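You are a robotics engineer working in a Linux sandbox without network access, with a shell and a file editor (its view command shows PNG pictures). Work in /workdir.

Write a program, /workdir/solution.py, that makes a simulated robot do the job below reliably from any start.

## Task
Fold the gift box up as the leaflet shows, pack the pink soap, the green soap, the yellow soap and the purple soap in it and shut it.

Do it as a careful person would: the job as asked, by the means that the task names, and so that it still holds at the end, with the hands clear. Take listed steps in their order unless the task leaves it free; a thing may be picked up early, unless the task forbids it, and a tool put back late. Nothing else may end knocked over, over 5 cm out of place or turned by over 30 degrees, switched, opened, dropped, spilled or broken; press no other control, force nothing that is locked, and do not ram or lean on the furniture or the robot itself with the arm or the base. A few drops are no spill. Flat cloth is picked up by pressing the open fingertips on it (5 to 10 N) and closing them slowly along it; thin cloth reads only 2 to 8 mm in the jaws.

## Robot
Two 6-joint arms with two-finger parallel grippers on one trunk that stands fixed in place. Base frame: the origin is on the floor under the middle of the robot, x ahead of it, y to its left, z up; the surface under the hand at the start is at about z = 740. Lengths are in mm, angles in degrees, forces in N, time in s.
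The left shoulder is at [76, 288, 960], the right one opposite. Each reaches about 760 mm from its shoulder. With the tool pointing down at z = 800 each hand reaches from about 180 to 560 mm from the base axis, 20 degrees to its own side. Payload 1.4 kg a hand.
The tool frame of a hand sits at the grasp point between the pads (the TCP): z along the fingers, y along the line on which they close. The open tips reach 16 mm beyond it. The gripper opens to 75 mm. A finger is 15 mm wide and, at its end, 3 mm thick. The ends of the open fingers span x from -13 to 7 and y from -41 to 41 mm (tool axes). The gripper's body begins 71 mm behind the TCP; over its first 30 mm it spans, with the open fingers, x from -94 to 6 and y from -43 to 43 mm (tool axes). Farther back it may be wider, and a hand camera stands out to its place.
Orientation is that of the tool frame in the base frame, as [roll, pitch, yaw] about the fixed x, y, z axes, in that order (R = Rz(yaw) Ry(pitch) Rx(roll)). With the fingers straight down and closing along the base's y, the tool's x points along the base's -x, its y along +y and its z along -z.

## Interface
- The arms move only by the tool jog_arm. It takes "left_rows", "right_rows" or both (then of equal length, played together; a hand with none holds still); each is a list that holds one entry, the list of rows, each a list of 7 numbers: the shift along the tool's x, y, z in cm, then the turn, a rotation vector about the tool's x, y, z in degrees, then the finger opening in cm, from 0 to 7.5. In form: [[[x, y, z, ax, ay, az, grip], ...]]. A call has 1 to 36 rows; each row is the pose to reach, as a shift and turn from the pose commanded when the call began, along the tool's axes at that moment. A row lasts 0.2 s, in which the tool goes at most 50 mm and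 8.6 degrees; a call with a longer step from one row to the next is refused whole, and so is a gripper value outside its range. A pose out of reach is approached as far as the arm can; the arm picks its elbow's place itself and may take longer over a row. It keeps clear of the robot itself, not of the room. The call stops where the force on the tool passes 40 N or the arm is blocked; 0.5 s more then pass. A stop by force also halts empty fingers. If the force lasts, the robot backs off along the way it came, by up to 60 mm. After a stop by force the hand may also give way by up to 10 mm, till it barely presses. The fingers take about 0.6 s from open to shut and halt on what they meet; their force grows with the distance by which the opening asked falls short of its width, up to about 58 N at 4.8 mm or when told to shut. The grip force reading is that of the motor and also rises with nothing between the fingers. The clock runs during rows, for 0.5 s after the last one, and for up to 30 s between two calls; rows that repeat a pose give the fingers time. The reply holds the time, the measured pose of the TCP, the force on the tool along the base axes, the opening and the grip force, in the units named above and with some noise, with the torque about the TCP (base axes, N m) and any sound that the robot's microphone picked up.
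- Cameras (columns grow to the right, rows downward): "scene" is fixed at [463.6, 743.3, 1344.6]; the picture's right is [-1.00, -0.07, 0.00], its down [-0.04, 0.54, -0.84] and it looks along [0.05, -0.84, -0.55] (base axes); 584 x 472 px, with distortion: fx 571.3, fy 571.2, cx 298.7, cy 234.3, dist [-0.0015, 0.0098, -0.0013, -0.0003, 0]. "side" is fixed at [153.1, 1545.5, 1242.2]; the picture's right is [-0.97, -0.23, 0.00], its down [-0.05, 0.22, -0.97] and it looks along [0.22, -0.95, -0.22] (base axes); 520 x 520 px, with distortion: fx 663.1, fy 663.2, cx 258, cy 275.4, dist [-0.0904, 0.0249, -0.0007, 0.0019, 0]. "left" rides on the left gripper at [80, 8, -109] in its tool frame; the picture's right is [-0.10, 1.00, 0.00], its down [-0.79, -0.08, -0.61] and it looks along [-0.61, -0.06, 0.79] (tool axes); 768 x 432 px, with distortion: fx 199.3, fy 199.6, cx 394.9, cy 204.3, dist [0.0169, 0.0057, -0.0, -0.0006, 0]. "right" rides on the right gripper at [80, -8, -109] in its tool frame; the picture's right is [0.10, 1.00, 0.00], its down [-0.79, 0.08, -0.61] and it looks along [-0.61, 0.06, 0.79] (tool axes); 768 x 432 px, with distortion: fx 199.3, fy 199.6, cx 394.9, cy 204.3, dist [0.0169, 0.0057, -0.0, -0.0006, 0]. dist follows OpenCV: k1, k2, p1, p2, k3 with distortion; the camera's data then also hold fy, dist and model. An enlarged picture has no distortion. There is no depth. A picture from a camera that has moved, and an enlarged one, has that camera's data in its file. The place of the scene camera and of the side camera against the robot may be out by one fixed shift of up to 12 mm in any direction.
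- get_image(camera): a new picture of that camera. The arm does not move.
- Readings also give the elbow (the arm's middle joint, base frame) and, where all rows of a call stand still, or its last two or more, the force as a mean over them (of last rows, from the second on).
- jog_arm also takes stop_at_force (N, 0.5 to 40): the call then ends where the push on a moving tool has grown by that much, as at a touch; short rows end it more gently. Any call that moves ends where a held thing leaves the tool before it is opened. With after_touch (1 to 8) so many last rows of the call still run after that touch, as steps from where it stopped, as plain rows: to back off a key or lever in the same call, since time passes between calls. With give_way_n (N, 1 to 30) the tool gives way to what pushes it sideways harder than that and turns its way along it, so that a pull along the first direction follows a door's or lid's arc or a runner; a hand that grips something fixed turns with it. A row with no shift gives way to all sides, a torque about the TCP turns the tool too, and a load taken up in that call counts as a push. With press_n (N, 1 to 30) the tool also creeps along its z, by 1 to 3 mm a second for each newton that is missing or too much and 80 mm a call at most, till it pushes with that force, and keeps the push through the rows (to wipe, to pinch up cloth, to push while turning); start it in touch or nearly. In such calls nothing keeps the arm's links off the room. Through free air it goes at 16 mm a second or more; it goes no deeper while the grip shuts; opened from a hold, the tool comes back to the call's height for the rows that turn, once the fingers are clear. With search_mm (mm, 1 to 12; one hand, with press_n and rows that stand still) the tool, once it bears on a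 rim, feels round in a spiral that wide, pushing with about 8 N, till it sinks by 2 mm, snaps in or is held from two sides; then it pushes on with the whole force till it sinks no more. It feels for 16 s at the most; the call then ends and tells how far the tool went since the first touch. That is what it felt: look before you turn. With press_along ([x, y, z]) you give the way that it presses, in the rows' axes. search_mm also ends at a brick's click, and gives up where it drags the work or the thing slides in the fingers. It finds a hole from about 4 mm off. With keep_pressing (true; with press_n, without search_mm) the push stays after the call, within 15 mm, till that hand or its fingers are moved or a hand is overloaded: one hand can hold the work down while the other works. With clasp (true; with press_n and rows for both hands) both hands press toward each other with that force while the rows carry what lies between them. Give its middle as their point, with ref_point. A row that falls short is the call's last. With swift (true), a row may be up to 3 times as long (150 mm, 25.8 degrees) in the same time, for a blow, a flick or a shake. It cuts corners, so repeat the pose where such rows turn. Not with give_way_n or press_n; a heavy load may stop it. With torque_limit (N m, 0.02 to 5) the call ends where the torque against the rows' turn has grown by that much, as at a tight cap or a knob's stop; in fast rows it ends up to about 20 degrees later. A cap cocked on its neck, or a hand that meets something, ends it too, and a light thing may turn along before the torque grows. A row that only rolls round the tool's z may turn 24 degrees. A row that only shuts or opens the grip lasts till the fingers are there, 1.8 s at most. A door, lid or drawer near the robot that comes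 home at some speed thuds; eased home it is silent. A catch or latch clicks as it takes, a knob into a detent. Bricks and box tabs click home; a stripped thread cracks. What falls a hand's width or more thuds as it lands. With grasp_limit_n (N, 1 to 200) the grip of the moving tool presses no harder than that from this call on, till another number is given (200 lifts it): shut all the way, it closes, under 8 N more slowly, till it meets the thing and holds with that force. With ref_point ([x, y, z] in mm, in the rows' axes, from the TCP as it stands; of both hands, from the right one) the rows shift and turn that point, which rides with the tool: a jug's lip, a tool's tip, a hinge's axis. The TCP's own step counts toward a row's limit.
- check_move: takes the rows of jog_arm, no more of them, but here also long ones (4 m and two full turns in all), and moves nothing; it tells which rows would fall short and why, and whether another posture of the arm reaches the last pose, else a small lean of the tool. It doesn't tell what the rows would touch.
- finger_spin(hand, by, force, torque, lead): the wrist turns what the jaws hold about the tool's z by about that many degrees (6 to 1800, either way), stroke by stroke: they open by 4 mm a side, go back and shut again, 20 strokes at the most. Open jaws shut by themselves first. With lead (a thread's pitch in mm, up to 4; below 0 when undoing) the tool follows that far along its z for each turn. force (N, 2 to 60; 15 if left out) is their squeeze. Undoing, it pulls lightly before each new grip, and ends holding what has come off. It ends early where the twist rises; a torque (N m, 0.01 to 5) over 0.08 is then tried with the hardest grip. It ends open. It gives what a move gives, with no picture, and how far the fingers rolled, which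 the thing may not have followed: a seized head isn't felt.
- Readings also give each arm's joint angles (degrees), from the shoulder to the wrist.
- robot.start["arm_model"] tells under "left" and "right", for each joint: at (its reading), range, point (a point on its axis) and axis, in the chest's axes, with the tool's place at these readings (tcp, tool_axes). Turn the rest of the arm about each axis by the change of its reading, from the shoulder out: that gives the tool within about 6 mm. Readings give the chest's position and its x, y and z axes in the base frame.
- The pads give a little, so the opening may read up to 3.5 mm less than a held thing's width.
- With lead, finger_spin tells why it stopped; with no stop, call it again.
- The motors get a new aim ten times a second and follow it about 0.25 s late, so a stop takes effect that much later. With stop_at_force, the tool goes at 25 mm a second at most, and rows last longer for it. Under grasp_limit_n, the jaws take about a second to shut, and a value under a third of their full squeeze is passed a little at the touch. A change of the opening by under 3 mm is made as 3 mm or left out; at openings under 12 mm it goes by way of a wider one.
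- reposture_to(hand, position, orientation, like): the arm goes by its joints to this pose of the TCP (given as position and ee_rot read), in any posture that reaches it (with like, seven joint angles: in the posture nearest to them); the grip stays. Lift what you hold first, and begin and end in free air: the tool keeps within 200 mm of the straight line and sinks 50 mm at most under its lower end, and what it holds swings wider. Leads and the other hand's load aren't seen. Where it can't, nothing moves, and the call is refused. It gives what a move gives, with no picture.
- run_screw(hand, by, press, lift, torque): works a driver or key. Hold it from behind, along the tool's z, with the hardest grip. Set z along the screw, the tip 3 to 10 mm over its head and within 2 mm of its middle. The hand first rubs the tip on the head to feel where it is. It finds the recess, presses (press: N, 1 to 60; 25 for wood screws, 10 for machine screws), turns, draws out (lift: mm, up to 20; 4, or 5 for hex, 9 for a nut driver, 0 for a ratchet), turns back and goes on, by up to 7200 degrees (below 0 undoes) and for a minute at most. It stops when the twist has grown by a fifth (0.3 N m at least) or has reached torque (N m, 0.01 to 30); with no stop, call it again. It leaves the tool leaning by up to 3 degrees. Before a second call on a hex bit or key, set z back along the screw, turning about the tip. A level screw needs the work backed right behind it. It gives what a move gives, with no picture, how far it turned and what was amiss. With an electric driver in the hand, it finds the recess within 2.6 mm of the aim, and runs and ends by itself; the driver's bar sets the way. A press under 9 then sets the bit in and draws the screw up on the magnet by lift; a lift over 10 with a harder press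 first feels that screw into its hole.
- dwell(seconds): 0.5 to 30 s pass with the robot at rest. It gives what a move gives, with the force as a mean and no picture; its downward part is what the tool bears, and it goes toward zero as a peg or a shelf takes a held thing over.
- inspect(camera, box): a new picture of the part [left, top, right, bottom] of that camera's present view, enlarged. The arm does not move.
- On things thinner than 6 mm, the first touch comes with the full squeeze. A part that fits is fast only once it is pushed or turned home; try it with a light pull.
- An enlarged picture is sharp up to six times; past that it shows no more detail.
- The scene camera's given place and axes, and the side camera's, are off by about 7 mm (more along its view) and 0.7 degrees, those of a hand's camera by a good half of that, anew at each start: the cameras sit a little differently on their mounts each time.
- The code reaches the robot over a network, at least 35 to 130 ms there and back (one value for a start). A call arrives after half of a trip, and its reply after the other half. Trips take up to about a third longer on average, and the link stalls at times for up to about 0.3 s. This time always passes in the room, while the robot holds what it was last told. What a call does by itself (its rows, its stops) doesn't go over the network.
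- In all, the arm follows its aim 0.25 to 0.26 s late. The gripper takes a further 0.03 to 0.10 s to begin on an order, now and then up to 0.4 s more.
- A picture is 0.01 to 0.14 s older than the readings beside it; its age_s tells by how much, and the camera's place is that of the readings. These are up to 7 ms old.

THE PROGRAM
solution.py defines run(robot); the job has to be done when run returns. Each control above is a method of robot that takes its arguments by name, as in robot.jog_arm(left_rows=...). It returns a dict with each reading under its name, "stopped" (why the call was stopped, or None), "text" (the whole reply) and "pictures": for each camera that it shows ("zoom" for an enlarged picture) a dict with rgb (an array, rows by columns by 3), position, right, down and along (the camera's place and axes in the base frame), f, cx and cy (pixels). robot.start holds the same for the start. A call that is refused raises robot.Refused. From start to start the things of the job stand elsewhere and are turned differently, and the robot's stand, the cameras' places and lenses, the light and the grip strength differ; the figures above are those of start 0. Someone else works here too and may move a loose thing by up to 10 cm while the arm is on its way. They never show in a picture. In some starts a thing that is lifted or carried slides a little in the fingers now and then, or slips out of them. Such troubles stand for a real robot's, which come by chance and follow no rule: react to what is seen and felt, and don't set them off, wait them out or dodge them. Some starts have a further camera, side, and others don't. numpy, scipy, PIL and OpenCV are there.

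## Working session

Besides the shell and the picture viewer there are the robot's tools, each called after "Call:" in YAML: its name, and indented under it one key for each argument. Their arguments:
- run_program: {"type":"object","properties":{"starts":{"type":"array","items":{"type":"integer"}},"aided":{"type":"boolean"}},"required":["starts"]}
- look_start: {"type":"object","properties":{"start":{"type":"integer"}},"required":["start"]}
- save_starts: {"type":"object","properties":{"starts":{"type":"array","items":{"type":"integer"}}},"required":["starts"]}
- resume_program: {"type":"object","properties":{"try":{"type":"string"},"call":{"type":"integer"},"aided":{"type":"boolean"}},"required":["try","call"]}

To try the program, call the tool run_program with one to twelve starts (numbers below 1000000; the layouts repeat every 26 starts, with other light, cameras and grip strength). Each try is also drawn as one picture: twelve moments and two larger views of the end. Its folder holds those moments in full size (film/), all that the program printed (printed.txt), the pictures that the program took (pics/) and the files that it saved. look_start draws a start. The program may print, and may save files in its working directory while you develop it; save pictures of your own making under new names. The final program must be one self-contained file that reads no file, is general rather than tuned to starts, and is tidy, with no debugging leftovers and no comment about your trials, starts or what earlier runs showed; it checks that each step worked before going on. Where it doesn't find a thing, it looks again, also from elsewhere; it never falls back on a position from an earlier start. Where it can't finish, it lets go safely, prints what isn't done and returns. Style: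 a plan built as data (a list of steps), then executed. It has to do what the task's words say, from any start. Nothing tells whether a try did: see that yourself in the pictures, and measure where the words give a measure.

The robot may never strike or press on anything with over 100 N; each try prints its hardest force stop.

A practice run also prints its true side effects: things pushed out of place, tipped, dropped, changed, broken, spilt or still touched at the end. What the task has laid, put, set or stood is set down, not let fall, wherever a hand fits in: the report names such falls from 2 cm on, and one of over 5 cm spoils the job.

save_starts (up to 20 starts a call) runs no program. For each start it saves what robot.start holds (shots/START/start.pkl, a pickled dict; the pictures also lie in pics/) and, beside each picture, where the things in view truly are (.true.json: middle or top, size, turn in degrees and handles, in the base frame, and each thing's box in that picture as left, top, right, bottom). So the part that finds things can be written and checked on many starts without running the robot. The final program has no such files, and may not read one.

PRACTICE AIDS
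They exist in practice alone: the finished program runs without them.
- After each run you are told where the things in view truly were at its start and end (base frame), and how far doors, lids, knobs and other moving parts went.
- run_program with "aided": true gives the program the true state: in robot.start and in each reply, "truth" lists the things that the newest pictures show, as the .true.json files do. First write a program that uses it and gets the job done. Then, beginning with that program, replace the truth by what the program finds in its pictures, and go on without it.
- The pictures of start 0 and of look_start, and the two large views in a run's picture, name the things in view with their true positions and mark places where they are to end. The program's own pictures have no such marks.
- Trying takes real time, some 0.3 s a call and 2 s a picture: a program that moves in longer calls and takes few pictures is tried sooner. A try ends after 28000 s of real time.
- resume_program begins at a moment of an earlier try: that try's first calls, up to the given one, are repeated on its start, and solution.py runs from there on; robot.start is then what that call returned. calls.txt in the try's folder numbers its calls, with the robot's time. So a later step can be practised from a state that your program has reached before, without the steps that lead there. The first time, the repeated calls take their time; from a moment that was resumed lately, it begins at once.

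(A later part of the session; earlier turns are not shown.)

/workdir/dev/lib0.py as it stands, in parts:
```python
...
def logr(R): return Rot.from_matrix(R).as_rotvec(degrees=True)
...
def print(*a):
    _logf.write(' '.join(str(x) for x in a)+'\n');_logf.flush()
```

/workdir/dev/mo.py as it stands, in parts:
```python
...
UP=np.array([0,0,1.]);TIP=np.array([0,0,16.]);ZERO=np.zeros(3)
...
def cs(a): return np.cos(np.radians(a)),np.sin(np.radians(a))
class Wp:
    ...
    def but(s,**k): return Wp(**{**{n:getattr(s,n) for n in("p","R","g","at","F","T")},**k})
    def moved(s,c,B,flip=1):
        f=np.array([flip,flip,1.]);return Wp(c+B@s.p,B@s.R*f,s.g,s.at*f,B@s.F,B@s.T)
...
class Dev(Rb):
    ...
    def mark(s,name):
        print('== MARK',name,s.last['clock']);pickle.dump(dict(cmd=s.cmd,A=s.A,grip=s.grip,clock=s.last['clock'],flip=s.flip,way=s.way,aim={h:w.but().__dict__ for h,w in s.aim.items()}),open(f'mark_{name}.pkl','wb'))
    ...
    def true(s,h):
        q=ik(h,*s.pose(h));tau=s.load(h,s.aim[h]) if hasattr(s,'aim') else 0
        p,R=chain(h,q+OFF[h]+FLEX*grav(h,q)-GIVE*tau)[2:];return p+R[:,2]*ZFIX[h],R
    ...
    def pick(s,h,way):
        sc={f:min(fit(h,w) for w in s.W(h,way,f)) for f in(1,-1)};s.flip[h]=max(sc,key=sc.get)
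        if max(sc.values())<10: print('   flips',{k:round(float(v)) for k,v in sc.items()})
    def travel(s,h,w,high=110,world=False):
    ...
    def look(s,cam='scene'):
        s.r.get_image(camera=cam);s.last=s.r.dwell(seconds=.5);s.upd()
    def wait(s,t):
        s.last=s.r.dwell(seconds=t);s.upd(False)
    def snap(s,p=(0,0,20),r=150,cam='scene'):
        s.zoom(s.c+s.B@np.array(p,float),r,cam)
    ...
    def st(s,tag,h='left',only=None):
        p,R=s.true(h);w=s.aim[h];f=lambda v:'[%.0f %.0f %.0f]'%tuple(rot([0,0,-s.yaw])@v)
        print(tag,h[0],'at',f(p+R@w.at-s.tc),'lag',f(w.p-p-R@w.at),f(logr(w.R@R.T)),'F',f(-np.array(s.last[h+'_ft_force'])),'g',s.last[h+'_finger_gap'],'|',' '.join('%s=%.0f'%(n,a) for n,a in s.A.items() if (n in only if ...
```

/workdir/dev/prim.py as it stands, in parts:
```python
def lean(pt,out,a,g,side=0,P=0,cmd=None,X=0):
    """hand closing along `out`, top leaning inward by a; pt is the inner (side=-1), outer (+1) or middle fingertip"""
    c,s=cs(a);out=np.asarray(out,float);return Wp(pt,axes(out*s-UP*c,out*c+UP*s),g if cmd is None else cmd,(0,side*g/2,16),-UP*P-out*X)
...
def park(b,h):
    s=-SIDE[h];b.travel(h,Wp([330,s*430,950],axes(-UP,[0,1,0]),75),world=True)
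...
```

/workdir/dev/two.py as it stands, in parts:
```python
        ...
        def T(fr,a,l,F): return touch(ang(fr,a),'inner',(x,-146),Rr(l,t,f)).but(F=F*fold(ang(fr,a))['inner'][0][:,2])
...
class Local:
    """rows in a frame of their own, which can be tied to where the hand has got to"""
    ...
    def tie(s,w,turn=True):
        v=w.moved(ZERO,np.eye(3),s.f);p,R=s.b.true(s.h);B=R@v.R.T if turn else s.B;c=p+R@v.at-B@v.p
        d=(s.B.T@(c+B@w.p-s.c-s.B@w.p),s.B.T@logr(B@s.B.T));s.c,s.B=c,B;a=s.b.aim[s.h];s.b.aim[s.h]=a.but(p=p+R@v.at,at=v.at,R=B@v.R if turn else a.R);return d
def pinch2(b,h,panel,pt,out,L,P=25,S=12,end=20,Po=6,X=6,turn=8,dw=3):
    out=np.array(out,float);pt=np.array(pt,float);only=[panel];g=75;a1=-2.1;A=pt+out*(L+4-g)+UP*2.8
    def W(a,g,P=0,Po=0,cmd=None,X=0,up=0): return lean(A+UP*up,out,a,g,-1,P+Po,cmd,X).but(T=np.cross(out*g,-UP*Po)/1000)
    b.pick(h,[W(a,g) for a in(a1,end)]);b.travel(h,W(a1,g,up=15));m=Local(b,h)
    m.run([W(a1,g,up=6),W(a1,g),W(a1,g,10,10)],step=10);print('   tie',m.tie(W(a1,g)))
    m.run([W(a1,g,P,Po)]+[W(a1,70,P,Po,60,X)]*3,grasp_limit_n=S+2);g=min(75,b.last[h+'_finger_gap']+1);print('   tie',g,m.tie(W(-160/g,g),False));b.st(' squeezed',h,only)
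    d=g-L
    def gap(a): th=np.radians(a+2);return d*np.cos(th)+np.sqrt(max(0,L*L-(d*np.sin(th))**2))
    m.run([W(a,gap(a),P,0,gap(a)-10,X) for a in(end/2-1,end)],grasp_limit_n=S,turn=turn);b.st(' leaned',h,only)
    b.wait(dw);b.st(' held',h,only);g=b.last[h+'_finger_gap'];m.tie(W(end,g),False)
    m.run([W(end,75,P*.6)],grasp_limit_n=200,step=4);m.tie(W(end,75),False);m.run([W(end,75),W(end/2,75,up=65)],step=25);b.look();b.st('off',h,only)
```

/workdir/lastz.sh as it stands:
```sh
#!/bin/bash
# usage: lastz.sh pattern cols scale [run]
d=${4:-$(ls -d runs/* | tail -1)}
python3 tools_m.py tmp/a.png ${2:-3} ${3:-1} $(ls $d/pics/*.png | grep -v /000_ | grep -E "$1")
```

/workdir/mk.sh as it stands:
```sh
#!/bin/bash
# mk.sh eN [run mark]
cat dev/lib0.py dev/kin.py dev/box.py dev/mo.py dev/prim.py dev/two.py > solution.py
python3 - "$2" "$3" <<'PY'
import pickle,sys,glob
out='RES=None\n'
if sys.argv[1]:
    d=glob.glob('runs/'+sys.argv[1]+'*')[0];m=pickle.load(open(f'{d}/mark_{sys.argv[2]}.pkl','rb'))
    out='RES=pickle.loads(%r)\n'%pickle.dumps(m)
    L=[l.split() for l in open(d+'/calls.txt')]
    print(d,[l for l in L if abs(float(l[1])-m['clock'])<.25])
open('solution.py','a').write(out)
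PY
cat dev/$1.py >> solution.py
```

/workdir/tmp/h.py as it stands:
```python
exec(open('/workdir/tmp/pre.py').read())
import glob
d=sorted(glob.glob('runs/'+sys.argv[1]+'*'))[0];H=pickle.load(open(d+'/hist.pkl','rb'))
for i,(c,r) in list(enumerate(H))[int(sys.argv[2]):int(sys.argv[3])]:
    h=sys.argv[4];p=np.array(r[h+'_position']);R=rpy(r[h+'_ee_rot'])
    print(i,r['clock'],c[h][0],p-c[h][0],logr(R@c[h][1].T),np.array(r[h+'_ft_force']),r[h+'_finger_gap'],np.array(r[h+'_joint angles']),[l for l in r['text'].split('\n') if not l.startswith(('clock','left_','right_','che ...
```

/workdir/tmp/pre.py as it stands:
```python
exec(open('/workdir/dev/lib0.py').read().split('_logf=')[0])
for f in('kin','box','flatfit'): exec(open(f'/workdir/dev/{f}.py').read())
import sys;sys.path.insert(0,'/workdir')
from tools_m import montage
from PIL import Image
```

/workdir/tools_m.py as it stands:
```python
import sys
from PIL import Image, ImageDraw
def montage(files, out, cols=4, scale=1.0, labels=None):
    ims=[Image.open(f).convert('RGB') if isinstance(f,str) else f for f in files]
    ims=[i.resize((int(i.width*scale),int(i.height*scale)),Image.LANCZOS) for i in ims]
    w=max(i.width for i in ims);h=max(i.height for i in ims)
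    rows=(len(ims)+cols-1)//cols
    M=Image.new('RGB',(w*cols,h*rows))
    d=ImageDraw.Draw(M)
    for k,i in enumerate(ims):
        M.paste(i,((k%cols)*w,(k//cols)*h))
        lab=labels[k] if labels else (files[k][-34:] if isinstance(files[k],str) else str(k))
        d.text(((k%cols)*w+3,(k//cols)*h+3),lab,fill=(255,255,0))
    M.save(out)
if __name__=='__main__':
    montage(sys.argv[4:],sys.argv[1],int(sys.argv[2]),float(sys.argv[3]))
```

```bash
cd /workdir; ls runs/048_start22/ runs/048_start22/film runs/048_start22/pics | head -50; python3 tmp/h.py 048 0 5 left | cut -c1-160; cat dev/tru.py | head -5
```

```text
runs/048_start22/:
calls.txt
film
film.png
hist.pkl
log.txt
pics
printed.txt
solution.py

runs/048_start22/film:
00_409s.png
01_411s.png
02_411s.png
03_429s.png
04_445s.png
05_445s.png
06_461s.png
07_461s.png
08_481s.png
09_497s.png
10_497s.png
11_499s.png

runs/048_start22/pics:
277_scene.json
277_scene.png
286_scene.json
286_scene.png
295_scene.json
295_scene.png
304_scene.json
304_scene.png
313_scene.json
313_scene.png
322_scene.json
322_scene.png
0 416.9 [412.9 373.9 768.3] [ 1.6 -0.6  2.1] [-0.  -0.4 -0.3] [-0.7  0.   0.5] 75.0 [-11.5  40.7   0.   98.8  38.6  86.4 -14.9] ["left joints allow a turn about
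1 418.5 [398.2 369.9 712.6] [14.9  4.  42.9] [ 1.5 -2.   0.1] [-2.3 -3.2 23.7] 74.8 [-11.4  42.7   0.   99.4  36.3  87.2 -14.5] ["left joints allow a turn about
2 420.4 [383.6 346.9 696.7] [26.8 23.  55.8] [ 4.6 -3.7 -0.4] [-0.2  4.2 30.4] 74.0 [-10.4  42.9   0.  100.1  35.9  88.3 -14. ] ["left joints allow a turn about
3 421.8 [382.3 317.3 708.9] [27.2 35.8 53.3] [ 9.1 -4.1 -2. ] [ 1.7  5.7 27.3] 59.0 [ -0.2  40.4   0.  104.1  32.6 107.3  -3.3] ["left joints allow a turn about
4 426.9 [395.8 357.3 739.3] [15.4  6.4 29.3] [ 2.7 -2.5 -0.9] [ 2.3 -1.1 14. ] 74.2 [ -0.9  40.    0.  103.6  33.2 109.5  -3.9] ["left joints allow a turn about
OFF={'left':np.array([-0.25,1.14,-1.4,3.04,1.57,2.09]),'right':np.array([-0.18,0.18,-0.5,2.33,1.21,0.01])}
FLEX=np.array([0,0,-.1,.7,.6,0])
def grav(h,q):
    P,A,p,R=chain(h,q)
    ms=[(1,(P[1]+P[2])/2,1.2),(2,(P[2]+P[3])/2,0.95),(3,P[3]*.3+P[4]*.7,0.45),(5,p+R@[-44,0,-110],0.9)]
```

View /workdir/runs/048_start22/film.png

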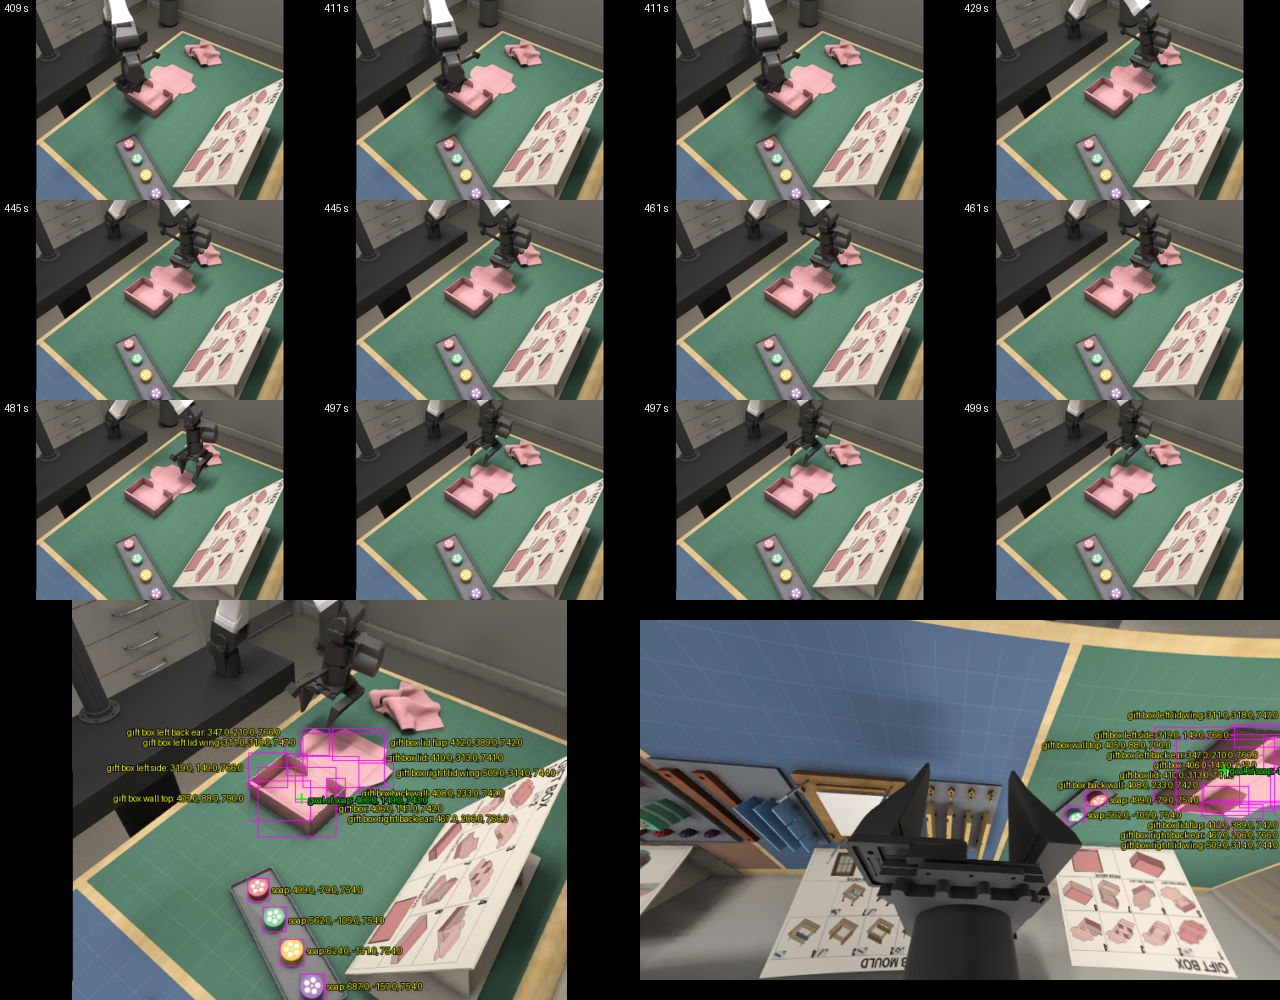

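```bash
cd /workdir; cat > dev/e9.py <<'E'
def probe(b,h,panel,pt,out,L,P=25,S=12,Po=3,X=6,gapo=6,steps=(0,2,4,6,8,11)):
    out=np.array(out,float);pt=np.array(pt,float);only=[panel];g=75;a1=-2.1;A=pt+out*(L+gapo-g)+UP*2.8
    def W(a,g,P=0,Po=0,cmd=None,X=0,up=0): return lean(A+UP*up,out,a,g,-1,P+Po,cmd,X).but(T=np.cross(out*g,-UP*Po)/1000)
    b.pick(h,[W(a,g) for a in(a1,20)]);b.travel(h,W(a1,g,up=15));m=Local(b,h)
    m.run([W(a1,g,up=6),W(a1,g),W(a1,g,10,10)],step=10);print('   tie',m.tie(W(a1,g)));b.st(' down',h,only)
    m.run([W(a1,g,P,Po)]+[W(a1,70,P,Po,50,X)]*3,grasp_limit_n=S+6);g=min(75,b.last[h+'_finger_gap']+1);b.st(' squeezed',h,only);print(b.last[h+'_finger_force']);b.snap(pt+out*L,30)
    for a in steps:
        m.run([W(a,g,P,0,g-15,X)],grasp_limit_n=S);b.st(' lean %d'%a,h,only);print('    ',b.A[panel],b.last[h+'_finger_force'],m.B.T@logr(b.true(h)[1]@W(0,g).moved(m.c,m.B,m.f).R.T))
        if a==4: b.wait(2);print('   waited',b.A[panel]);b.snap(pt+out*L,30)
    m.run([W(8,75,P*.6)],grasp_limit_n=200,step=4);m.tie(W(8,75),False);m.run([W(8,75),W(4,75,up=65)],step=25);b.look()
def run(robot):
    b=Dev(robot);h='left'
    probe(b,h,'flap',(0,222.6,0),(0,1,0),40.3)
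    probe(b,h,'flap',(0,222.6,0),(0,1,0),40.3,S=18,P=28,X=9)
    probe(b,h,'wing-',(-81.9,180,0),(-1,0,0),40.3)
E
./mk.sh e9 046 pressed; python3 tmp/mock.py 406 147 -1 | tail -1
```

```text
runs/046_start22 [['227', '410.5', 's', 'dwell']]
```

Call:
resume_program:
  try: "046_start22"
  call: 227
  aided: true

```text
start 22: the program ran to its end; ended at 477 s after 51 calls; force stops 0; side effects: rounds tray was pushed out of place; picture: runs/049_start22/film.png
truly, at the start (base frame, mm): gift box middle [401.0, 130.0, 741.0], turned -90.0 degrees; soap middle [421.0, -88.0, 754.0], turned 79.0 degrees; gift box inside top [403.0, 130.0, 743.0], turned -90.0 degrees; soap middle [488.0, -101.0, 754.0], turned 119.0 degrees; soap middle [554.0, -113.0, 754.0], turned 159.0 degrees; soap middle [621.0, -126.0, 754.0], turned -161.0 degrees; gift box front wall middle [316.0, 130.0, 741.0], turned to -0.0 degrees (shut 90.0, open 0.0); gift box left front ear middle [314.0, 241.0, 741.0], turned to -0.0 degrees (shut 90.0, open 0.0); gift box left side middle [402.0, 241.0, 741.0], turned to -0.0 degrees (shut 90.0, open 0.0); gift box wall top middle [288.0, 130.0, 741.0], turned to -0.0 degrees (shut 90.0, open 0.0); gift box inner wall middle [261.0, 130.0, 741.0], turned to -0.0 degrees (shut 90.0, open 0.0); gift box back wall middle [487.0, 130.0, 741.0], turned to -0.0 degrees (shut 90.0, open 0.0); gift box left back ear middle [487.0, 240.0, 741.0], turned to 0.0 degrees (shut 90.0, open 0.0); gift box right front ear middle [314.0, 20.0, 741.0], turned to -0.0 degrees (shut 90.0, open 0.0); gift box right side middle [401.0, 19.0, 741.0], turned to -0.0 degrees (shut 90.0, open 0.0); soap tray middle [521.0, -107.0, 745.0], turned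 -101.0 degrees
truly, at the end (base frame, mm): gift box middle [405.0, 140.0, 742.0], turned -2.0 degrees; soap middle [499.0, -79.0, 754.0], turned 67.0 degrees; gift box inside top [405.0, 142.0, 743.0], turned -2.0 degrees; soap middle [562.0, -105.0, 754.0], turned 107.0 degrees; soap middle [624.0, -131.0, 754.0], turned 147.0 degrees; soap middle [687.0, -157.0, 754.0], turned -173.0 degrees; gift box left lid wing middle [310.0, 312.0, 744.0], turned to 7.4 degrees (shut 90.0, open 0.0); gift box lid middle [409.0, 306.0, 741.0], turned to 0.1 degrees (shut 90.0, open 0.0); gift box left back ear middle [347.0, 204.0, 766.0], turned to 81.7 degrees (shut 90.0, open 0.0); gift box lid flap middle [412.0, 382.0, 745.0], turned to 10.1 degrees (shut 90.0, open 0.0); gift box back wall middle [407.0, 226.0, 742.0], turned to -0.1 degrees (shut 90.0, open 0.0); gift box left side middle [318.0, 142.0, 766.0], turned to 89.2 degrees (shut 90.0, open 0.0); gift box right back ear middle [467.0, 199.0, 766.0], turned to 84.6 degrees (shut 90.0, open 0.0); gift box right lid wing middle [509.0, 306.0, 742.0], turned to 0.3 degrees (shut 90.0, open 0.0); gift box wall top middle [403.0, 81.0, 790.0], turned to 90.4 degrees (shut 90.0, open 0.0); gift box inner wall middle [404.0, 85.0, 766.0], turned to 88.7 degrees (shut 90.0, open 0.0)
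truly, parts that move: gift box front wall turns from 90 (shut) to 0 (open) degrees: -0 at the start, -0 to 89.4 on the way, 89.4 at the end; gift box left front ear turns from 90 (shut) to 0 (open) degrees: -0 at the start, -0 to -0 on the way, -0 at the end; gift box left side turns from 90 (shut) to 0 (open) degrees: -0 at the start, -0 to 89.3 on the way, 89.2 at the end; gift box wall top turns from 90 (shut) to 0 (open) degrees: -0 at the start, -0 to 90.4 on the way, 90.4 at the end; gift box inner wall turns from 90 (shut) to 0 (open) degrees: -0 at the start, -0 to 88.7 on the way, 88.7 at the end; gift box back wall turns from 90 (shut) to 0 (open) degrees: -0 at the start, -0.2 to 0.1 on the way, -0.1 at the end; gift box left back ear turns from 90 (shut) to 0 (open) degrees: 0 at the start, 0 to 82 on the way, 81.7 at the end; gift box right front ear turns from 90 (shut) to 0 (open) degrees: -0 at the start, -0 to 89.6 on the way, 89.6 at the end
```

```bash
cd /workdir; d=$(ls -d runs/* | tail -1); cat $d/log.txt; ./lastz.sh zoom 3 0.6
```

```text
   tie (array([-3.7,  0.8, -0.3]), array([-0.1,  0.5,  0.2]))
 down l at [-4 195 2] lag [0 0 -0] [0 -0 -0] F [2 3 -22] g 74.8 | flap=0 | 406 147 -1 
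 squeezed l at [-6 194 2] lag [2 0 1] [-0 -0 0] F [-0 -7 -28] g 73.4 | flap=0 | 406 147 -1 
16.9
 lean 0 l at [-5 192 2] lag [1 2 0] [1 -0 0] F [-3 -7 -26] g 73.4 | flap=2 | 406 147 -1 
     1.7 15.9 [-1.   0.1 -0.2]
 lean 2 l at [-4 192 2] lag [1 2 0] [1 -0 0] F [-2 -7 -25] g 73.2 | flap=5 | 406 147 -1 
     5.3 15.6 [ 0.9  0.  -0.2]
 lean 4 l at [-5 192 2] lag [1 3 0] [1 -0 0] F [-1 -7 -26] g 73.0 | flap=9 | 406 147 -1 
     9.1 14.3 [ 3.   0.1 -0.3]
   waited 9.1
 lean 6 l at [-5 192 2] lag [1 3 0] [1 -0 0] F [-2 -8 -24] g 72.8 | flap=12 | 406 147 -1 
     12.4 12.2 [ 4.8  0.  -0.3]
 lean 8 l at [-5 192 2] lag [1 3 1] [1 -0 0] F [-3 -7 -24] g 72.4 | flap=16 | 406 147 -1 
     16.4 10.5 [ 7.1  0.1 -0.3]
 lean 11 l at [-5 192 2] lag [2 3 0] [1 0 0] F [-2 -8 -26] g 72.0 | flap=21 | 406 147 -1 
     21.4 7.3 [ 9.7 -0.1 -0.3]
   tie (array([-1.4, -1.1, -0.4]), array([ 0. ,  0.4, -0.2]))
 down l at [-2 193 2] lag [0 0 -0] [0 -0 0] F [-1 -1 -24] g 74.8 | flap=5 | 406 147 -1 
 squeezed l at [-4 194 1] lag [3 -1 2] [-0 -1 0] F [0 -11 -30] g 74.0 | flap=6 | 406 147 -1 
23.5
 lean 0 l at [-4 191 2] lag [2 1 1] [-0 -0 0] F [-2 -10 -28] g 73.6 | flap=10 | 406 147 -1 
     9.5 17.3 [ 0.1  0.4 -0.1]
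 lean 2 l at [-4 191 2] lag [2 2 1] [1 -0 0] F [-1 -10 -27] g 73.6 | flap=12 | 406 147 -1 
     11.8 16.0 [ 1.3  0.3 -0.1]
 lean 4 l at [-3 191 2] lag [2 1 1] [1 -0 0] F [-1 -10 -28] g 73.2 | flap=16 | 406 147 -1 
     15.6 14.5 [ 3.3  0.3 -0.1]
   waited 15.6
 lean 6 l at [-4 191 2] lag [2 1 1] [1 -0 0] F [-1 -10 -29] g 72.8 | flap=20 | 406 147 -1 
     19.5 16.8 [ 5.4  0.4 -0.1]
 lean 8 l at [-3 191 1] lag [2 2 1] [0 -0 0] F [-1 -10 -28] g 72.2 | flap=24 | 406 147 -1 
     23.7 13.7 [ 7.7  0.4 -0.1]
 lean 11 l at [-3 191 2] lag [2 2 1] [0 -0 0] F [-1 -10 -29] g 71.2 | flap=30 | 406 147 -1 
     29.5 13.0 [10.7  0.3 -0.2]
   tie (array([-2.1, -1.3, -0.3]), array([0. , 0.5, 0. ]))
 down l at [-55 179 2] lag [0 0 0] [0 -0 0] F [-2 -1 -24] g 74.8 | wing-=0 | 406 140 -2 
 squeezed l at [-58 177 2] lag [4 1 1] [0 -1 0] F [9 -2 -28] g 72.2 | wing-=1 | 405 140 -2 
15.5
 lean 0 l at [-56 178 2] lag [2 1 0] [0 -1 0] F [8 1 -26] g 72.0 | wing-=4 | 405 140 -2 
     4.4 14.8 [-0.4  0.5 -0.1]
 lean 2 l at [-57 178 3] lag [2 1 -0] [1 -0 0] F [9 -2 -25] g 72.0 | wing-=7 | 405 140 -2 
     7.3 13.1 [-0.8  2.2 -0.1]
 lean 4 l at [-57 177 3] lag [3 1 -0] [0 -1 0] F [9 -2 -26] g 71.6 | wing-=12 | 405 140 -2 
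     11.9 12.2 [-0.5  4.7 -0.1]
   waited 11.9
 lean 6 l at [-57 177 2] lag [3 2 0] [1 -0 -0] F [11 -2 -27] g 71.4 | wing-=15 | 405 140 -2 
     15.0 10.5 [-0.9  6.4 -0. ]
 lean 8 l at [-58 177 3] lag [3 2 -0] [1 -1 0] F [9 -0 -27] g 71.0 | wing-=20 | 405 140 -2 
     19.5 8.3 [-0.7  8.9 -0.1]
 lean 11 l at [-58 177 3] lag [4 2 -0] [1 -1 0] F [8 -1 -27] g 70.2 | wing-=25 | 405 140 -2 
     24.7 14.2 [-0.6 11.8 -0.1]
```

```bash
cd /workdir
cat >> dev/two.py <<'E'
def pinch3(b,h,panel,pt,out,L,P=20,X=3,end=22,slip=9,over=160):
    out=np.array(out,float);pt=np.array(pt,float);only=[panel];a0=b.A[panel];e=max(L*cs(a0)[0],0)+1.4*cs(a0)[1];z0=L*cs(a0)[1];a1=-2.1
    def W(d,a,g,P=0,Po=0,cmd=None,X=0,up=0): return lean(pt-out*d+UP*(2.8+up),out,a,g,-1,P+Po,cmd,X).but(T=np.cross(out*g,-UP*Po)/1000)
    d=min(75-e-6,L+16);b.pick(h,[W(d,a,75) for a in(a1,end)]);b.travel(h,W(d,a1,75,up=z0+15));m=Local(b,h)
    m.run([W(d,a1,75,up=6),W(d,a1,75),W(d,a1,75,9,9)],step=10);print('   tie',m.tie(W(d,a1,75)))
    if a0<45:
        m.run([W(d,a1,75,P,3)]+[W(d,a1,72,P,3,62,X+3)]*3,grasp_limit_n=.75*P);g=min(75,b.last[h+'_finger_gap']+1.5);d=g-e;print('   tie',g,m.tie(W(d,a1,g),False));b.st(' squeezed',h,only)
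        way=[]
        for t in(.2,.45,.72,1):
            a=a1+(end-a1)*t;dk=d-slip*t;c,s=cs(a);u=dk*c;v=z0-dk*-s*-1
            g=dk*c+np.sqrt(max(0,L*L-(z0+dk*s+1.5*t)**2));way.append(W(dk,a,g,P,0,g-2.5,X))
        m.run(way,grasp_limit_n=30,turn=8);print([round(w.g,1) for w in way]);d=dk
    else:
        def arc(ph,r=28):
            c,s=cs(ph);x,z=d+r*c+1.4*s,r*s-1.4*c-1.4;g=np.hypot(x,z);return W(d,np.degrees(np.arctan2(z,x)),g,P,0,g-2,X)
        way=[W(d,8,d+8,P,0,d+6,X)]+[arc(ph) for ph in np.linspace(115,over,5)];m.run(way,grasp_limit_n=16,step=6);end=20
    b.wait(3);b.st(' held',h,only);g=b.last[h+'_finger_gap'];m.tie(W(d,end,g),False)
    m.run([W(d,end,75,P*.6)],grasp_limit_n=200,step=4);m.tie(W(d,end,75),False);m.run([W(d,end,75),W(d,end/2,75,up=65)],step=25);b.look();b.st('off',h,only)
E
cat > dev/e9.py <<'E'
def run(robot):
    b=Dev(robot);h='left'
    for n,pt,out in(('flap',(0,222.6,0),(0,1,0)),('wing+',(81.9,180,0),(1,0,0)),('wing-',(-81.9,180,0),(-1,0,0))):
        for i in range(5):
            if b.A[n]>=93: break
            pinch3(b,h,n,pt,out,40.3,over=170)
    park(b,h);b.look();b.mark('wings');b.snap((0,60,20),200)
E
./mk.sh e9 046 pressed; python3 tmp/mock.py 406 147 -1 | tail -1
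```

```text
runs/046_start22 [['227', '410.5', 's', 'dwell']]
```

Call:
resume_program:
  try: "046_start22"
  call: 227
  aided: true

```text
start 22: the program ran to its end; ended at 673 s after 142 calls; force stops 0; side effects: rounds tray was pushed out of place; picture: runs/050_start22/film.png
truly, at the start (base frame, mm): gift box middle [401.0, 130.0, 741.0], turned -90.0 degrees; soap middle [421.0, -88.0, 754.0], turned 79.0 degrees; gift box inside top [403.0, 130.0, 743.0], turned -90.0 degrees; soap middle [488.0, -101.0, 754.0], turned 119.0 degrees; soap middle [554.0, -113.0, 754.0], turned 159.0 degrees; soap middle [621.0, -126.0, 754.0], turned -161.0 degrees; gift box front wall middle [316.0, 130.0, 741.0], turned to -0.0 degrees (shut 90.0, open 0.0); gift box left front ear middle [314.0, 241.0, 741.0], turned to -0.0 degrees (shut 90.0, open 0.0); gift box left side middle [402.0, 241.0, 741.0], turned to -0.0 degrees (shut 90.0, open 0.0); gift box wall top middle [288.0, 130.0, 741.0], turned to -0.0 degrees (shut 90.0, open 0.0); gift box inner wall middle [261.0, 130.0, 741.0], turned to -0.0 degrees (shut 90.0, open 0.0); gift box back wall middle [487.0, 130.0, 741.0], turned to -0.0 degrees (shut 90.0, open 0.0); gift box left back ear middle [487.0, 240.0, 741.0], turned to 0.0 degrees (shut 90.0, open 0.0); gift box right front ear middle [314.0, 20.0, 741.0], turned to -0.0 degrees (shut 90.0, open 0.0); gift box right side middle [401.0, 19.0, 741.0], turned to -0.0 degrees (shut 90.0, open 0.0); soap tray middle [521.0, -107.0, 745.0], turned -101.0 degrees
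truly, at the end (base frame, mm): gift box middle [406.0, 124.0, 742.0], turned -2.0 degrees; soap middle [499.0, -79.0, 754.0], turned 67.0 degrees; gift box inside top [406.0, 126.0, 743.0], turned -2.0 degrees; soap middle [562.0, -105.0, 754.0], turned 107.0 degrees; soap middle [624.0, -131.0, 754.0], turned 147.0 degrees; soap middle [687.0, -157.0, 754.0], turned -173.0 degrees; gift box lid flap middle [416.0, 365.0, 749.0], turned to 21.5 degrees (shut 90.0, open 0.0); gift box left lid wing middle [318.0, 297.0, 753.0], turned to 40.3 degrees (shut 90.0, open 0.0); washcloth middle [426.0, 567.0, 761.0], its own corners [[472.0, 511.0, 743.0], [384.0, 571.0, 743.0], [355.0, 681.0, 749.0], [551.0, 571.0, 745.0]], 40% lying open; gift box lid middle [413.0, 291.0, 741.0], turned to 0.0 degrees (shut 90.0, open 0.0); wing nut middle [511.0, -400.0, 758.0], turned 180.0 degrees; wing nut middle [511.0, -450.0, 758.0], turned 180.0 degrees; wing nut middle [511.0, -350.0, 758.0], turned 180.0 degrees; wing nut middle [511.0, -500.0, 758.0], turned 180.0 degrees; gift box left back ear middle [349.0, 189.0, 766.0], turned to 81.3 degrees (shut 90.0, open 0.0); gift box right lid wing middle [513.0, 289.0, 743.0], turned to 5.0 degrees (shut 90.0, open 0.0)
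truly, parts that move: gift box front wall turns from 90 (shut) to 0 (open) degrees: -0 at the start, -0 to 89.4 on the way, 89.4 at the end; gift box left front ear turns from 90 (shut) to 0 (open) degrees: -0 at the start, -0 to -0 on the way, -0 at the end; gift box left side turns from 90 (shut) to 0 (open) degrees: -0 at the start, -0 to 89.3 on the way, 89.2 at the end; gift box wall top turns from 90 (shut) to 0 (open) degrees: -0 at the start, -0 to 90.4 on the way, 90.4 at the end; gift box inner wall turns from 90 (shut) to 0 (open) degrees: -0 at the start, -0 to 88.8 on the way, 88.8 at the end; gift box back wall turns from 90 (shut) to 0 (open) degrees: -0 at the start, -0.1 to 0.1 on the way, -0 at the end; gift box left back ear turns from 90 (shut) to 0 (open) degrees: 0 at the start, 0 to 82 on the way, 81.3 at the end; gift box right front ear turns from 90 (shut) to 0 (open) degrees: -0 at the start, -0 to 89.6 on the way, 89.6 at the end
```

```bash
cd /workdir; d=$(ls -d runs/* | tail -1); cat $d/log.txt | grep -v '^   tie (a'
```

```text
   tie 75 (array([0. , 4. , 0.3]), array([0., 0., 0.]))
 squeezed l at [-3 192 3] lag [0 0 -0] [-0 0 0] F [-1 -6 -24] g 73.6 | flap=0 | 406 148 -1 
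[np.float64(70.6), np.float64(67.7), np.float64(64.1), np.float64(60.1)]
 held l at [-3 198 3] lag [-1 6 -0] [1 0 0] F [-0 -3 -21] g 59.2 | flap=0 | 406 145 -1 
off l at [-2 200 70] lag [-0 0 -1] [-0 0 -0] F [-1 1 0] g 74.8 | flap=0 | 406 145 -1 
   tie 75 (array([-0.1,  4.2,  0.1]), array([0., 0., 0.]))
 squeezed l at [-3 192 3] lag [0 0 -0] [-0 0 0] F [-2 -7 -23] g 73.6 | flap=0 | 406 145 -1 
[np.float64(70.6), np.float64(67.7), np.float64(64.1), np.float64(60.0)]
 held l at [-6 198 3] lag [-1 6 -0] [1 0 0] F [0 -3 -22] g 59.2 | flap=0 | 406 142 -2 
off l at [-4 200 67] lag [-0 -0 2] [-0 0 0] F [1 1 1] g 75.0 | flap=0 | 406 142 -2 
   tie 75 (array([ 0.3,  4.4, -0. ]), array([0., 0., 0.]))
 squeezed l at [-2 191 3] lag [0 0 -0] [-0 0 0] F [-1 -7 -23] g 73.8 | flap=0 | 406 143 -2 
[np.float64(70.6), np.float64(67.7), np.float64(64.1), np.float64(60.0)]
 held l at [-1 202 3] lag [-1 3 -0] [1 0 0] F [-1 -3 -23] g 61.6 | flap=3 | 406 138 -2 
off l at [1 202 67] lag [-1 0 1] [0 -0 -0] F [-0 1 1] g 74.8 | flap=3 | 406 138 -2 
   tie 75 (array([-0.1,  3.9, -0.2]), array([0., 0., 0.]))
 squeezed l at [-3 192 2] lag [0 0 -0] [-0 -0 0] F [-2 -6 -23] g 73.6 | flap=3 | 406 138 -2 
[np.float64(70.4), np.float64(67.3), np.float64(63.5), np.float64(59.3)]
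 held l at [-1 201 2] lag [-2 3 -0] [1 0 -0] F [1 -3 -23] g 58.4 | flap=10 | 405 135 -2 
off l at [1 203 70] lag [-1 1 -1] [-0 0 -0] F [-0 1 1] g 75.0 | flap=10 | 405 135 -2 
   tie 75 (array([ 0.2,  3.4, -0.2]), array([0., 0., 0.]))
 squeezed l at [-3 191 2] lag [0 0 -0] [-0 -0 0] F [-3 -6 -24] g 74.0 | flap=9 | 405 134 -2 
[np.float64(70.0), np.float64(66.4), np.float64(62.1), np.float64(57.5)]
 held l at [-1 203 3] lag [-2 3 -0] [1 0 0] F [-0 -4 -22] g 57.2 | flap=45 | 405 128 -2 
off l at [0 205 69] lag [-0 -0 0] [0 0 -0] F [0 1 -0] g 75.0 | flap=22 | 405 128 -2 
   tie 67.5 (array([-2.3, -0.6, -0.7]), array([0., 0., 0.]))
 squeezed l at [49 181 1] lag [-0 -0 0] [0 -0 0] F [-8 -0 -23] g 66.0 | wing+=0 | 406 128 -2 
[np.float64(63.1), np.float64(60.4), np.float64(57.2), np.float64(53.8)]
 held l at [61 181 3] lag [2 -1 -2] [0 -0 0] F [-4 -0 -17] g 53.2 | wing+=0 | 404 128 -1 
off l at [64 179 69] lag [-2 1 -1] [0 0 0] F [2 -0 -0] g 74.8 | wing+=0 | 404 128 -1 
   tie 66.1 (array([-2.5, -0.8, -0.4]), array([0., 0., 0.]))
 squeezed l at [50 180 1] lag [-0 -0 0] [0 -0 0] F [-8 -1 -23] g 64.6 | wing+=0 | 405 128 -2 
[np.float64(61.7), np.float64(59.1), np.float64(55.9), np.float64(52.6)]
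 held l at [60 181 3] lag [3 -2 -2] [-0 -0 0] F [-2 1 -18] g 51.6 | wing+=0 | 404 128 -1 
off l at [61 180 67] lag [0 0 1] [0 -0 0] F [2 -1 1] g 74.8 | wing+=0 | 404 128 -1 
   tie 67.1 (array([-1.5, -1.1, -1.2]), array([0., 0., 0.]))
 squeezed l at [50 178 1] lag [-0 -0 0] [0 -0 0] F [-4 -1 -22] g 65.6 | wing+=0 | 406 128 -1 
[np.float64(62.7), np.float64(60.0), np.float64(56.8), np.float64(53.4)]
 held l at [63 178 2] lag [1 -1 -1] [-0 0 0] F [-1 -1 -19] g 53.2 | wing+=2 | 404 128 0 
off l at [67 178 69] lag [-3 -0 -1] [0 1 0] F [3 -0 -1] g 75.0 | wing+=2 | 404 128 0 
   tie 65.9 (array([-3.2,  0.1, -0.7]), array([0., 0., 0.]))
 squeezed l at [51 179 1] lag [-0 -0 0] [-0 -0 0] F [-7 -0 -22] g 64.4 | wing+=2 | 405 128 0 
[np.float64(61.5), np.float64(58.8), np.float64(55.6), np.float64(52.2)]
 held l at [66 180 3] lag [1 -2 -1] [-0 -0 -0] F [-2 -0 -18] g 52.0 | wing+=3 | 402 127 1 
off l at [66 179 68] lag [-0 1 -0] [0 -0 0] F [2 0 0] g 75.0 | wing+=3 | 402 127 1 
   tie 66.5 (array([-1.9,  0.2, -0.5]), array([0., 0., 0.]))
 squeezed l at [52 180 1] lag [-0 -0 0] [-0 -0 0] F [-5 -0 -22] g 65.0 | wing+=3 | 404 127 1 
[np.float64(62.0), np.float64(59.2), np.float64(55.9), np.float64(52.4)]
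 held l at [65 180 3] lag [0 -2 -2] [-0 -0 0] F [-2 -1 -18] g 53.2 | wing+=5 | 402 127 2 
off l at [67 180 69] lag [-1 1 -1] [-0 0 0] F [1 -0 0] g 74.8 | wing+=5 | 402 127 2 
   tie 71.1 (array([-4.9,  1.2, -0.3]), array([0., 0., 0.]))
 squeezed l at [-57 182 3] lag [0 -0 0] [-0 -1 -0] F [7 2 -25] g 69.6 | wing-=1 | 401 127 2 
[np.float64(66.7), np.float64(63.9), np.float64(60.5), np.float64(56.8)]
 held l at [-71 182 4] lag [-1 0 -1] [-0 0 0] F [4 1 -22] g 57.6 | wing-=4 | 403 126 1 
off l at [-71 181 66] lag [3 -0 3] [0 -1 0] F [-1 0 0] g 74.8 | wing-=4 | 403 126 1 
   tie 71.5 (array([-4.9, -1.1, -0.4]), array([0., 0., 0.]))
 squeezed l at [-57 179 2] lag [0 0 0] [0 -1 -0] F [9 1 -27] g 70.0 | wing-=4 | 402 126 1 
[np.float64(66.9), np.float64(64.0), np.float64(60.4), np.float64(56.5)]
 held l at [-71 177 4] lag [-0 1 -1] [-0 -0 -0] F [4 -1 -22] g 57.0 | wing-=6 | 404 126 0 
off l at [-73 177 67] lag [4 1 1] [0 -1 -0] F [-0 1 1] g 74.8 | wing-=6 | 404 126 0 
   tie 73.1 (array([-6.1, -2.5, -0.3]), array([0., 0., 0.]))
 squeezed l at [-56 178 3] lag [-0 0 0] [0 -1 0] F [9 -1 -24] g 71.6 | wing-=10 | 403 126 0 
[np.float64(68.4), np.float64(65.2), np.float64(61.3), np.float64(57.1)]
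 held l at [-66 179 4] lag [-1 -1 -1] [-0 -0 0] F [5 -2 -20] g 57.8 | wing-=43 | 405 125 0 
off l at [-67 181 66] lag [3 -0 2] [0 -1 0] F [-2 -0 0] g 75.0 | wing-=20 | 405 125 0 
   tie 69.7 (array([-3.9, -0.8, -0.4]), array([0., 0., 0.]))
 squeezed l at [-55 179 3] lag [0 0 0] [0 -0 -0] F [8 1 -25] g 68.2 | wing-=20 | 403 126 0 
[np.float64(64.2), np.float64(60.2), np.float64(55.5), np.float64(50.7)]
 held l at [-73 178 4] lag [-0 -1 -1] [0 0 -0] F [5 -1 -22] g 50.2 | wing-=55 | 406 125 -2 
off l at [-74 178 67] lag [3 1 2] [-0 -1 0] F [-1 0 -1] g 75.0 | wing-=28 | 406 125 -2 
   tie 72.7 (array([-5.9, -1.1, -0.1]), array([0., 0., 0.]))
 squeezed l at [-52 179 2] lag [-0 0 0] [0 -1 0] F [6 -0 -24] g 71.2 | wing-=29 | 405 125 -2 
[np.float64(66.6), np.float64(61.5), np.float64(55.5), np.float64(49.0)]
 held l at [-62 180 4] lag [-1 -0 -1] [0 -0 -0] F [5 -0 -20] g 48.8 | wing-=74 | 406 124 -2 
off l at [-61 181 67] lag [2 0 2] [-0 -0 -0] F [-1 0 1] g 75.0 | wing-=40 | 406 124 -2 
== MARK wings 673.0
```

```bash
cd /workdir; python3 - <<'E'
s=open('dev/two.py').read()
s=s[:s.index('def pinch2')]
s+='''def pinch3(b,h,panel,pt,out,L,P=26,S=16,X=6,end=22,over=160):
    out=np.array(out,float);pt=np.array(pt,float);only=[panel];a0=b.A[panel];e=max(L*cs(a0)[0],0)+1.4*cs(a0)[1];z0=L*cs(a0)[1];a1=-2.1
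    def W(d,a,g,P=0,Po=0,cmd=None,X=0,up=0): return lean(pt-out*d+UP*(2.8+up),out,a,g,-1,P+Po,cmd,X).but(T=np.cross(out*g,-UP*Po)/1000)
    def arc(ph,r=28):
        c,s=cs(ph);x,z=d+r*c+1.4*s,r*s-1.4*c-1.4;g=np.hypot(x,z);return W(d,np.degrees(np.arctan2(z,x)),g,P*.8,0,g-2,X/2)
    d=min(75-e-6,L+16);b.pick(h,[W(d,a,75) for a in(a1,end)]);b.travel(h,W(d,a1,75,up=z0+15));m=Local(b,h)
    m.run([W(d,a1,75,up=6),W(d,a1,75),W(d,a1,75,9,9)],step=10);m.tie(W(d,a1,75))
    if a0<40:
        m.run([W(d,a1,75,P,3)]+[W(d,a1,72,P,3,60,X)]*3,grasp_limit_n=S+2);g=min(75,b.last[h+'_finger_gap']+1.5);d=g-e;m.tie(W(d,a1,g),False);b.st(' squeezed',h,only)
        def gap(a): c,s=cs(a);return d*c+np.sqrt(max(0,L*L-(z0+d*s+1.4)**2))
        m.run([W(d,a,gap(a),P,0,gap(a)-15,X) for a in np.linspace(0,end,12)],grasp_limit_n=S)
        if a0>17: m.run([W(d,end,d+8,P*.8,0,d+5,X),arc(115),arc(135)],step=6)
    else:
        m.run([W(d,8,d+8,P*.8,0,d+6,X/2)]+[arc(ph) for ph in np.linspace(115,over,5)],grasp_limit_n=16,step=6);end=20
    b.wait(3);b.st(' held',h,only);g=b.last[h+'_finger_gap'];m.tie(W(d,end,g),False)
    m.run([W(d,end,75,P*.6)],grasp_limit_n=200,step=4);m.tie(W(d,end,75),False);m.run([W(d,end,75),W(d,end/2,75,up=65)],step=25);b.look();b.st('off',h,only)
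'''
open('dev/two.py','w').write(s)
E
cat > dev/e9.py <<'E'
def run(robot):
    b=Dev(robot);h='left'
    for n,pt,out,k in(('flap',(0,222.6,0),(0,1,0),1.1),('wing+',(81.9,180,0),(1,0,0),.85),('wing-',(-81.9,180,0),(-1,0,0),.85)):
        for i in range(4):
            if b.A[n]>=93: break
            pinch3(b,h,n,pt,out,40.3,26*k,16*k,6*k,over=170)
    park(b,h);b.look();b.mark('wings');b.snap((0,60,20),200)
E
./mk.sh e9 046 pressed; python3 tmp/mock.py 406 147 -1 | tail -1
```

```text
runs/046_start22 [['227', '410.5', 's', 'dwell']]
```

Call:
resume_program:
  try: "046_start22"
  call: 227
  aided: true

```text
start 22: the program ran to its end; ended at 522 s after 51 calls; force stops 0; side effects: rounds tray was pushed out of place; gift box lid is still touched; gift box right dust is still touched; picture: runs/051_start22/film.png
truly, at the start (base frame, mm): gift box middle [401.0, 130.0, 741.0], turned -90.0 degrees; soap middle [421.0, -88.0, 754.0], turned 79.0 degrees; gift box inside top [403.0, 130.0, 743.0], turned -90.0 degrees; soap middle [488.0, -101.0, 754.0], turned 119.0 degrees; soap middle [554.0, -113.0, 754.0], turned 159.0 degrees; soap middle [621.0, -126.0, 754.0], turned -161.0 degrees; gift box front wall middle [316.0, 130.0, 741.0], turned to -0.0 degrees (shut 90.0, open 0.0); gift box left front ear middle [314.0, 241.0, 741.0], turned to -0.0 degrees (shut 90.0, open 0.0); gift box left side middle [402.0, 241.0, 741.0], turned to -0.0 degrees (shut 90.0, open 0.0); gift box wall top middle [288.0, 130.0, 741.0], turned to -0.0 degrees (shut 90.0, open 0.0); gift box inner wall middle [261.0, 130.0, 741.0], turned to -0.0 degrees (shut 90.0, open 0.0); gift box back wall middle [487.0, 130.0, 741.0], turned to -0.0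 degrees (shut 90.0, open 0.0); gift box left back ear middle [487.0, 240.0, 741.0], turned to 0.0 degrees (shut 90.0, open 0.0); gift box right front ear middle [314.0, 20.0, 741.0], turned to -0.0 degrees (shut 90.0, open 0.0); gift box right side middle [401.0, 19.0, 741.0], turned to -0.0 degrees (shut 90.0, open 0.0); soap tray middle [521.0, -107.0, 745.0], turned -101.0 degrees
truly, at the end (base frame, mm): gift box middle [402.0, 145.0, 742.0], turned 3.0 degrees; soap middle [499.0, -79.0, 754.0], turned 67.0 degrees; gift box inside top [402.0, 147.0, 743.0], turned 3.0 degrees; soap middle [562.0, -105.0, 754.0], turned 107.0 degrees; soap middle [624.0, -131.0, 754.0], turned 147.0 degrees; soap middle [687.0, -157.0, 754.0], turned -173.0 degrees; gift box right lid wing middle [488.0, 318.0, 754.0], turned to 44.4 degrees (shut 90.0, open 0.0); gift box lid middle [394.0, 311.0, 741.0], turned to 0.0 degrees (shut 90.0, open 0.0); gift box lid flap middle [391.0, 368.0, 761.0], turned to 87.0 degrees (shut 90.0, open 0.0); gift box right back ear middle [459.0, 208.0, 766.0], turned to 84.7 degrees (shut 90.0, open 0.0); gift box back wall middle [398.0, 231.0, 742.0], turned to -0.1 degrees (shut 90.0, open 0.0); gift box right side middle [488.0, 149.0, 766.0], turned to 89.2 degrees (shut 90.0, open 0.0); gift box left back ear middle [339.0, 204.0, 766.0], turned to 81.8 degrees (shut 90.0, open 0.0); gift box left lid wing middle [294.0, 309.0, 742.0], turned to 0.3 degrees (shut 90.0, open 0.0); gift box right front ear middle [462.0, 89.0, 766.0], turned to 89.6 degrees (shut 90.0, open 0.0); gift box inner wall middle [404.0, 90.0, 766.0], turned to 88.7 degrees (shut 90.0, open 0.0)
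truly, parts that move: gift box front wall turns from 90 (shut) to 0 (open) degrees: -0 at the start, -0 to 89.4 on the way, 89.4 at the end; gift box left front ear turns from 90 (shut) to 0 (open) degrees: -0 at the start, -0 to -0 on the way, -0 at the end; gift box left side turns from 90 (shut) to 0 (open) degrees: -0 at the start, -0 to 89.3 on the way, 89.2 at the end; gift box wall top turns from 90 (shut) to 0 (open) degrees: -0 at the start, -0 to 90.4 on the way, 90.4 at the end; gift box inner wall turns from 90 (shut) to 0 (open) degrees: -0 at the start, -0 to 88.7 on the way, 88.7 at the end; gift box back wall turns from 90 (shut) to 0 (open) degrees: -0 at the start, -0.1 to 0.1 on the way, -0.1 at the end; gift box left back ear turns from 90 (shut) to 0 (open) degrees: 0 at the start, 0 to 82 on the way, 81.8 at the end; gift box right front ear turns from 90 (shut) to 0 (open) degrees: -0 at the start, -0 to 89.6 on the way, 89.6 at the end
```

```bash
cd /workdir; d=$(ls -d runs/* | tail -1); cat $d/log.txt
```

```text
 squeezed l at [-6 191 2] lag [0 0 0] [0 -0 0] F [-1 -7 -31] g 73.6 | flap=0 | 406 148 -1 
 held l at [-5 193 2] lag [-1 -2 -0] [-1 -0 1] F [-0 -6 -29] g 65.6 | flap=45 | 406 147 -1 
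off l at [-2 196 68] lag [-1 -0 1] [-0 -0 -0] F [1 1 1] g 75.0 | flap=22 | 406 148 -1 
 squeezed l at [-6 188 1] lag [0 0 0] [0 -1 0] F [-0 -7 -31] g 74.0 | flap=22 | 406 148 -1 
 held l at [-3 195 5] lag [-3 -7 -5] [-2 0 0] F [-1 -5 -21] g 23.4 | flap=132 | 406 148 -1 
off l at [0 196 69] lag [-1 1 0] [-0 0 -0] F [0 0 1] g 74.6 | flap=75 | 406 148 -1 
 held l at [-2 164 3] lag [0 2 -0] [-0 0 0] F [-1 -2 -24] g 26.8 | flap=172 | 406 149 -1 
off l at [-0 163 69] lag [-1 2 -0] [-0 0 0] F [0 0 0] g 75.0 | flap=99 | 406 149 -1 
 squeezed l at [48 181 1] lag [-0 -0 0] [0 -0 0] F [-3 -1 -24] g 65.0 | wing+=0 | 408 149 -2 
 held l at [53 181 2] lag [-2 -1 -0] [-1 1 0] F [-3 -1 -16] g 47.2 | wing+=8 | 408 149 -1 
off l at [56 180 69] lag [-1 1 0] [0 0 0] F [1 0 0] g 75.0 | wing+=8 | 408 149 -2 
 squeezed l at [50 179 1] lag [-0 -0 0] [-0 -0 0] F [-5 -0 -25] g 63.6 | wing+=8 | 409 149 -2 
 held l at [71 179 3] lag [-8 -1 -2] [-1 2 -0] F [-4 -0 -15] g 45.0 | wing+=33 | 405 147 1 
off l at [74 178 69] lag [-3 1 -1] [0 0 0] F [1 -0 -0] g 75.0 | wing+=17 | 405 147 0 
 squeezed l at [50 177 1] lag [-0 -0 0] [-0 -0 0] F [-6 -1 -25] g 63.0 | wing+=17 | 407 148 0 
UNREACHABLE left [446.4 325.6 758.1] [-16.7  58.2 150.9 -94.4  74.5  83.2]
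```

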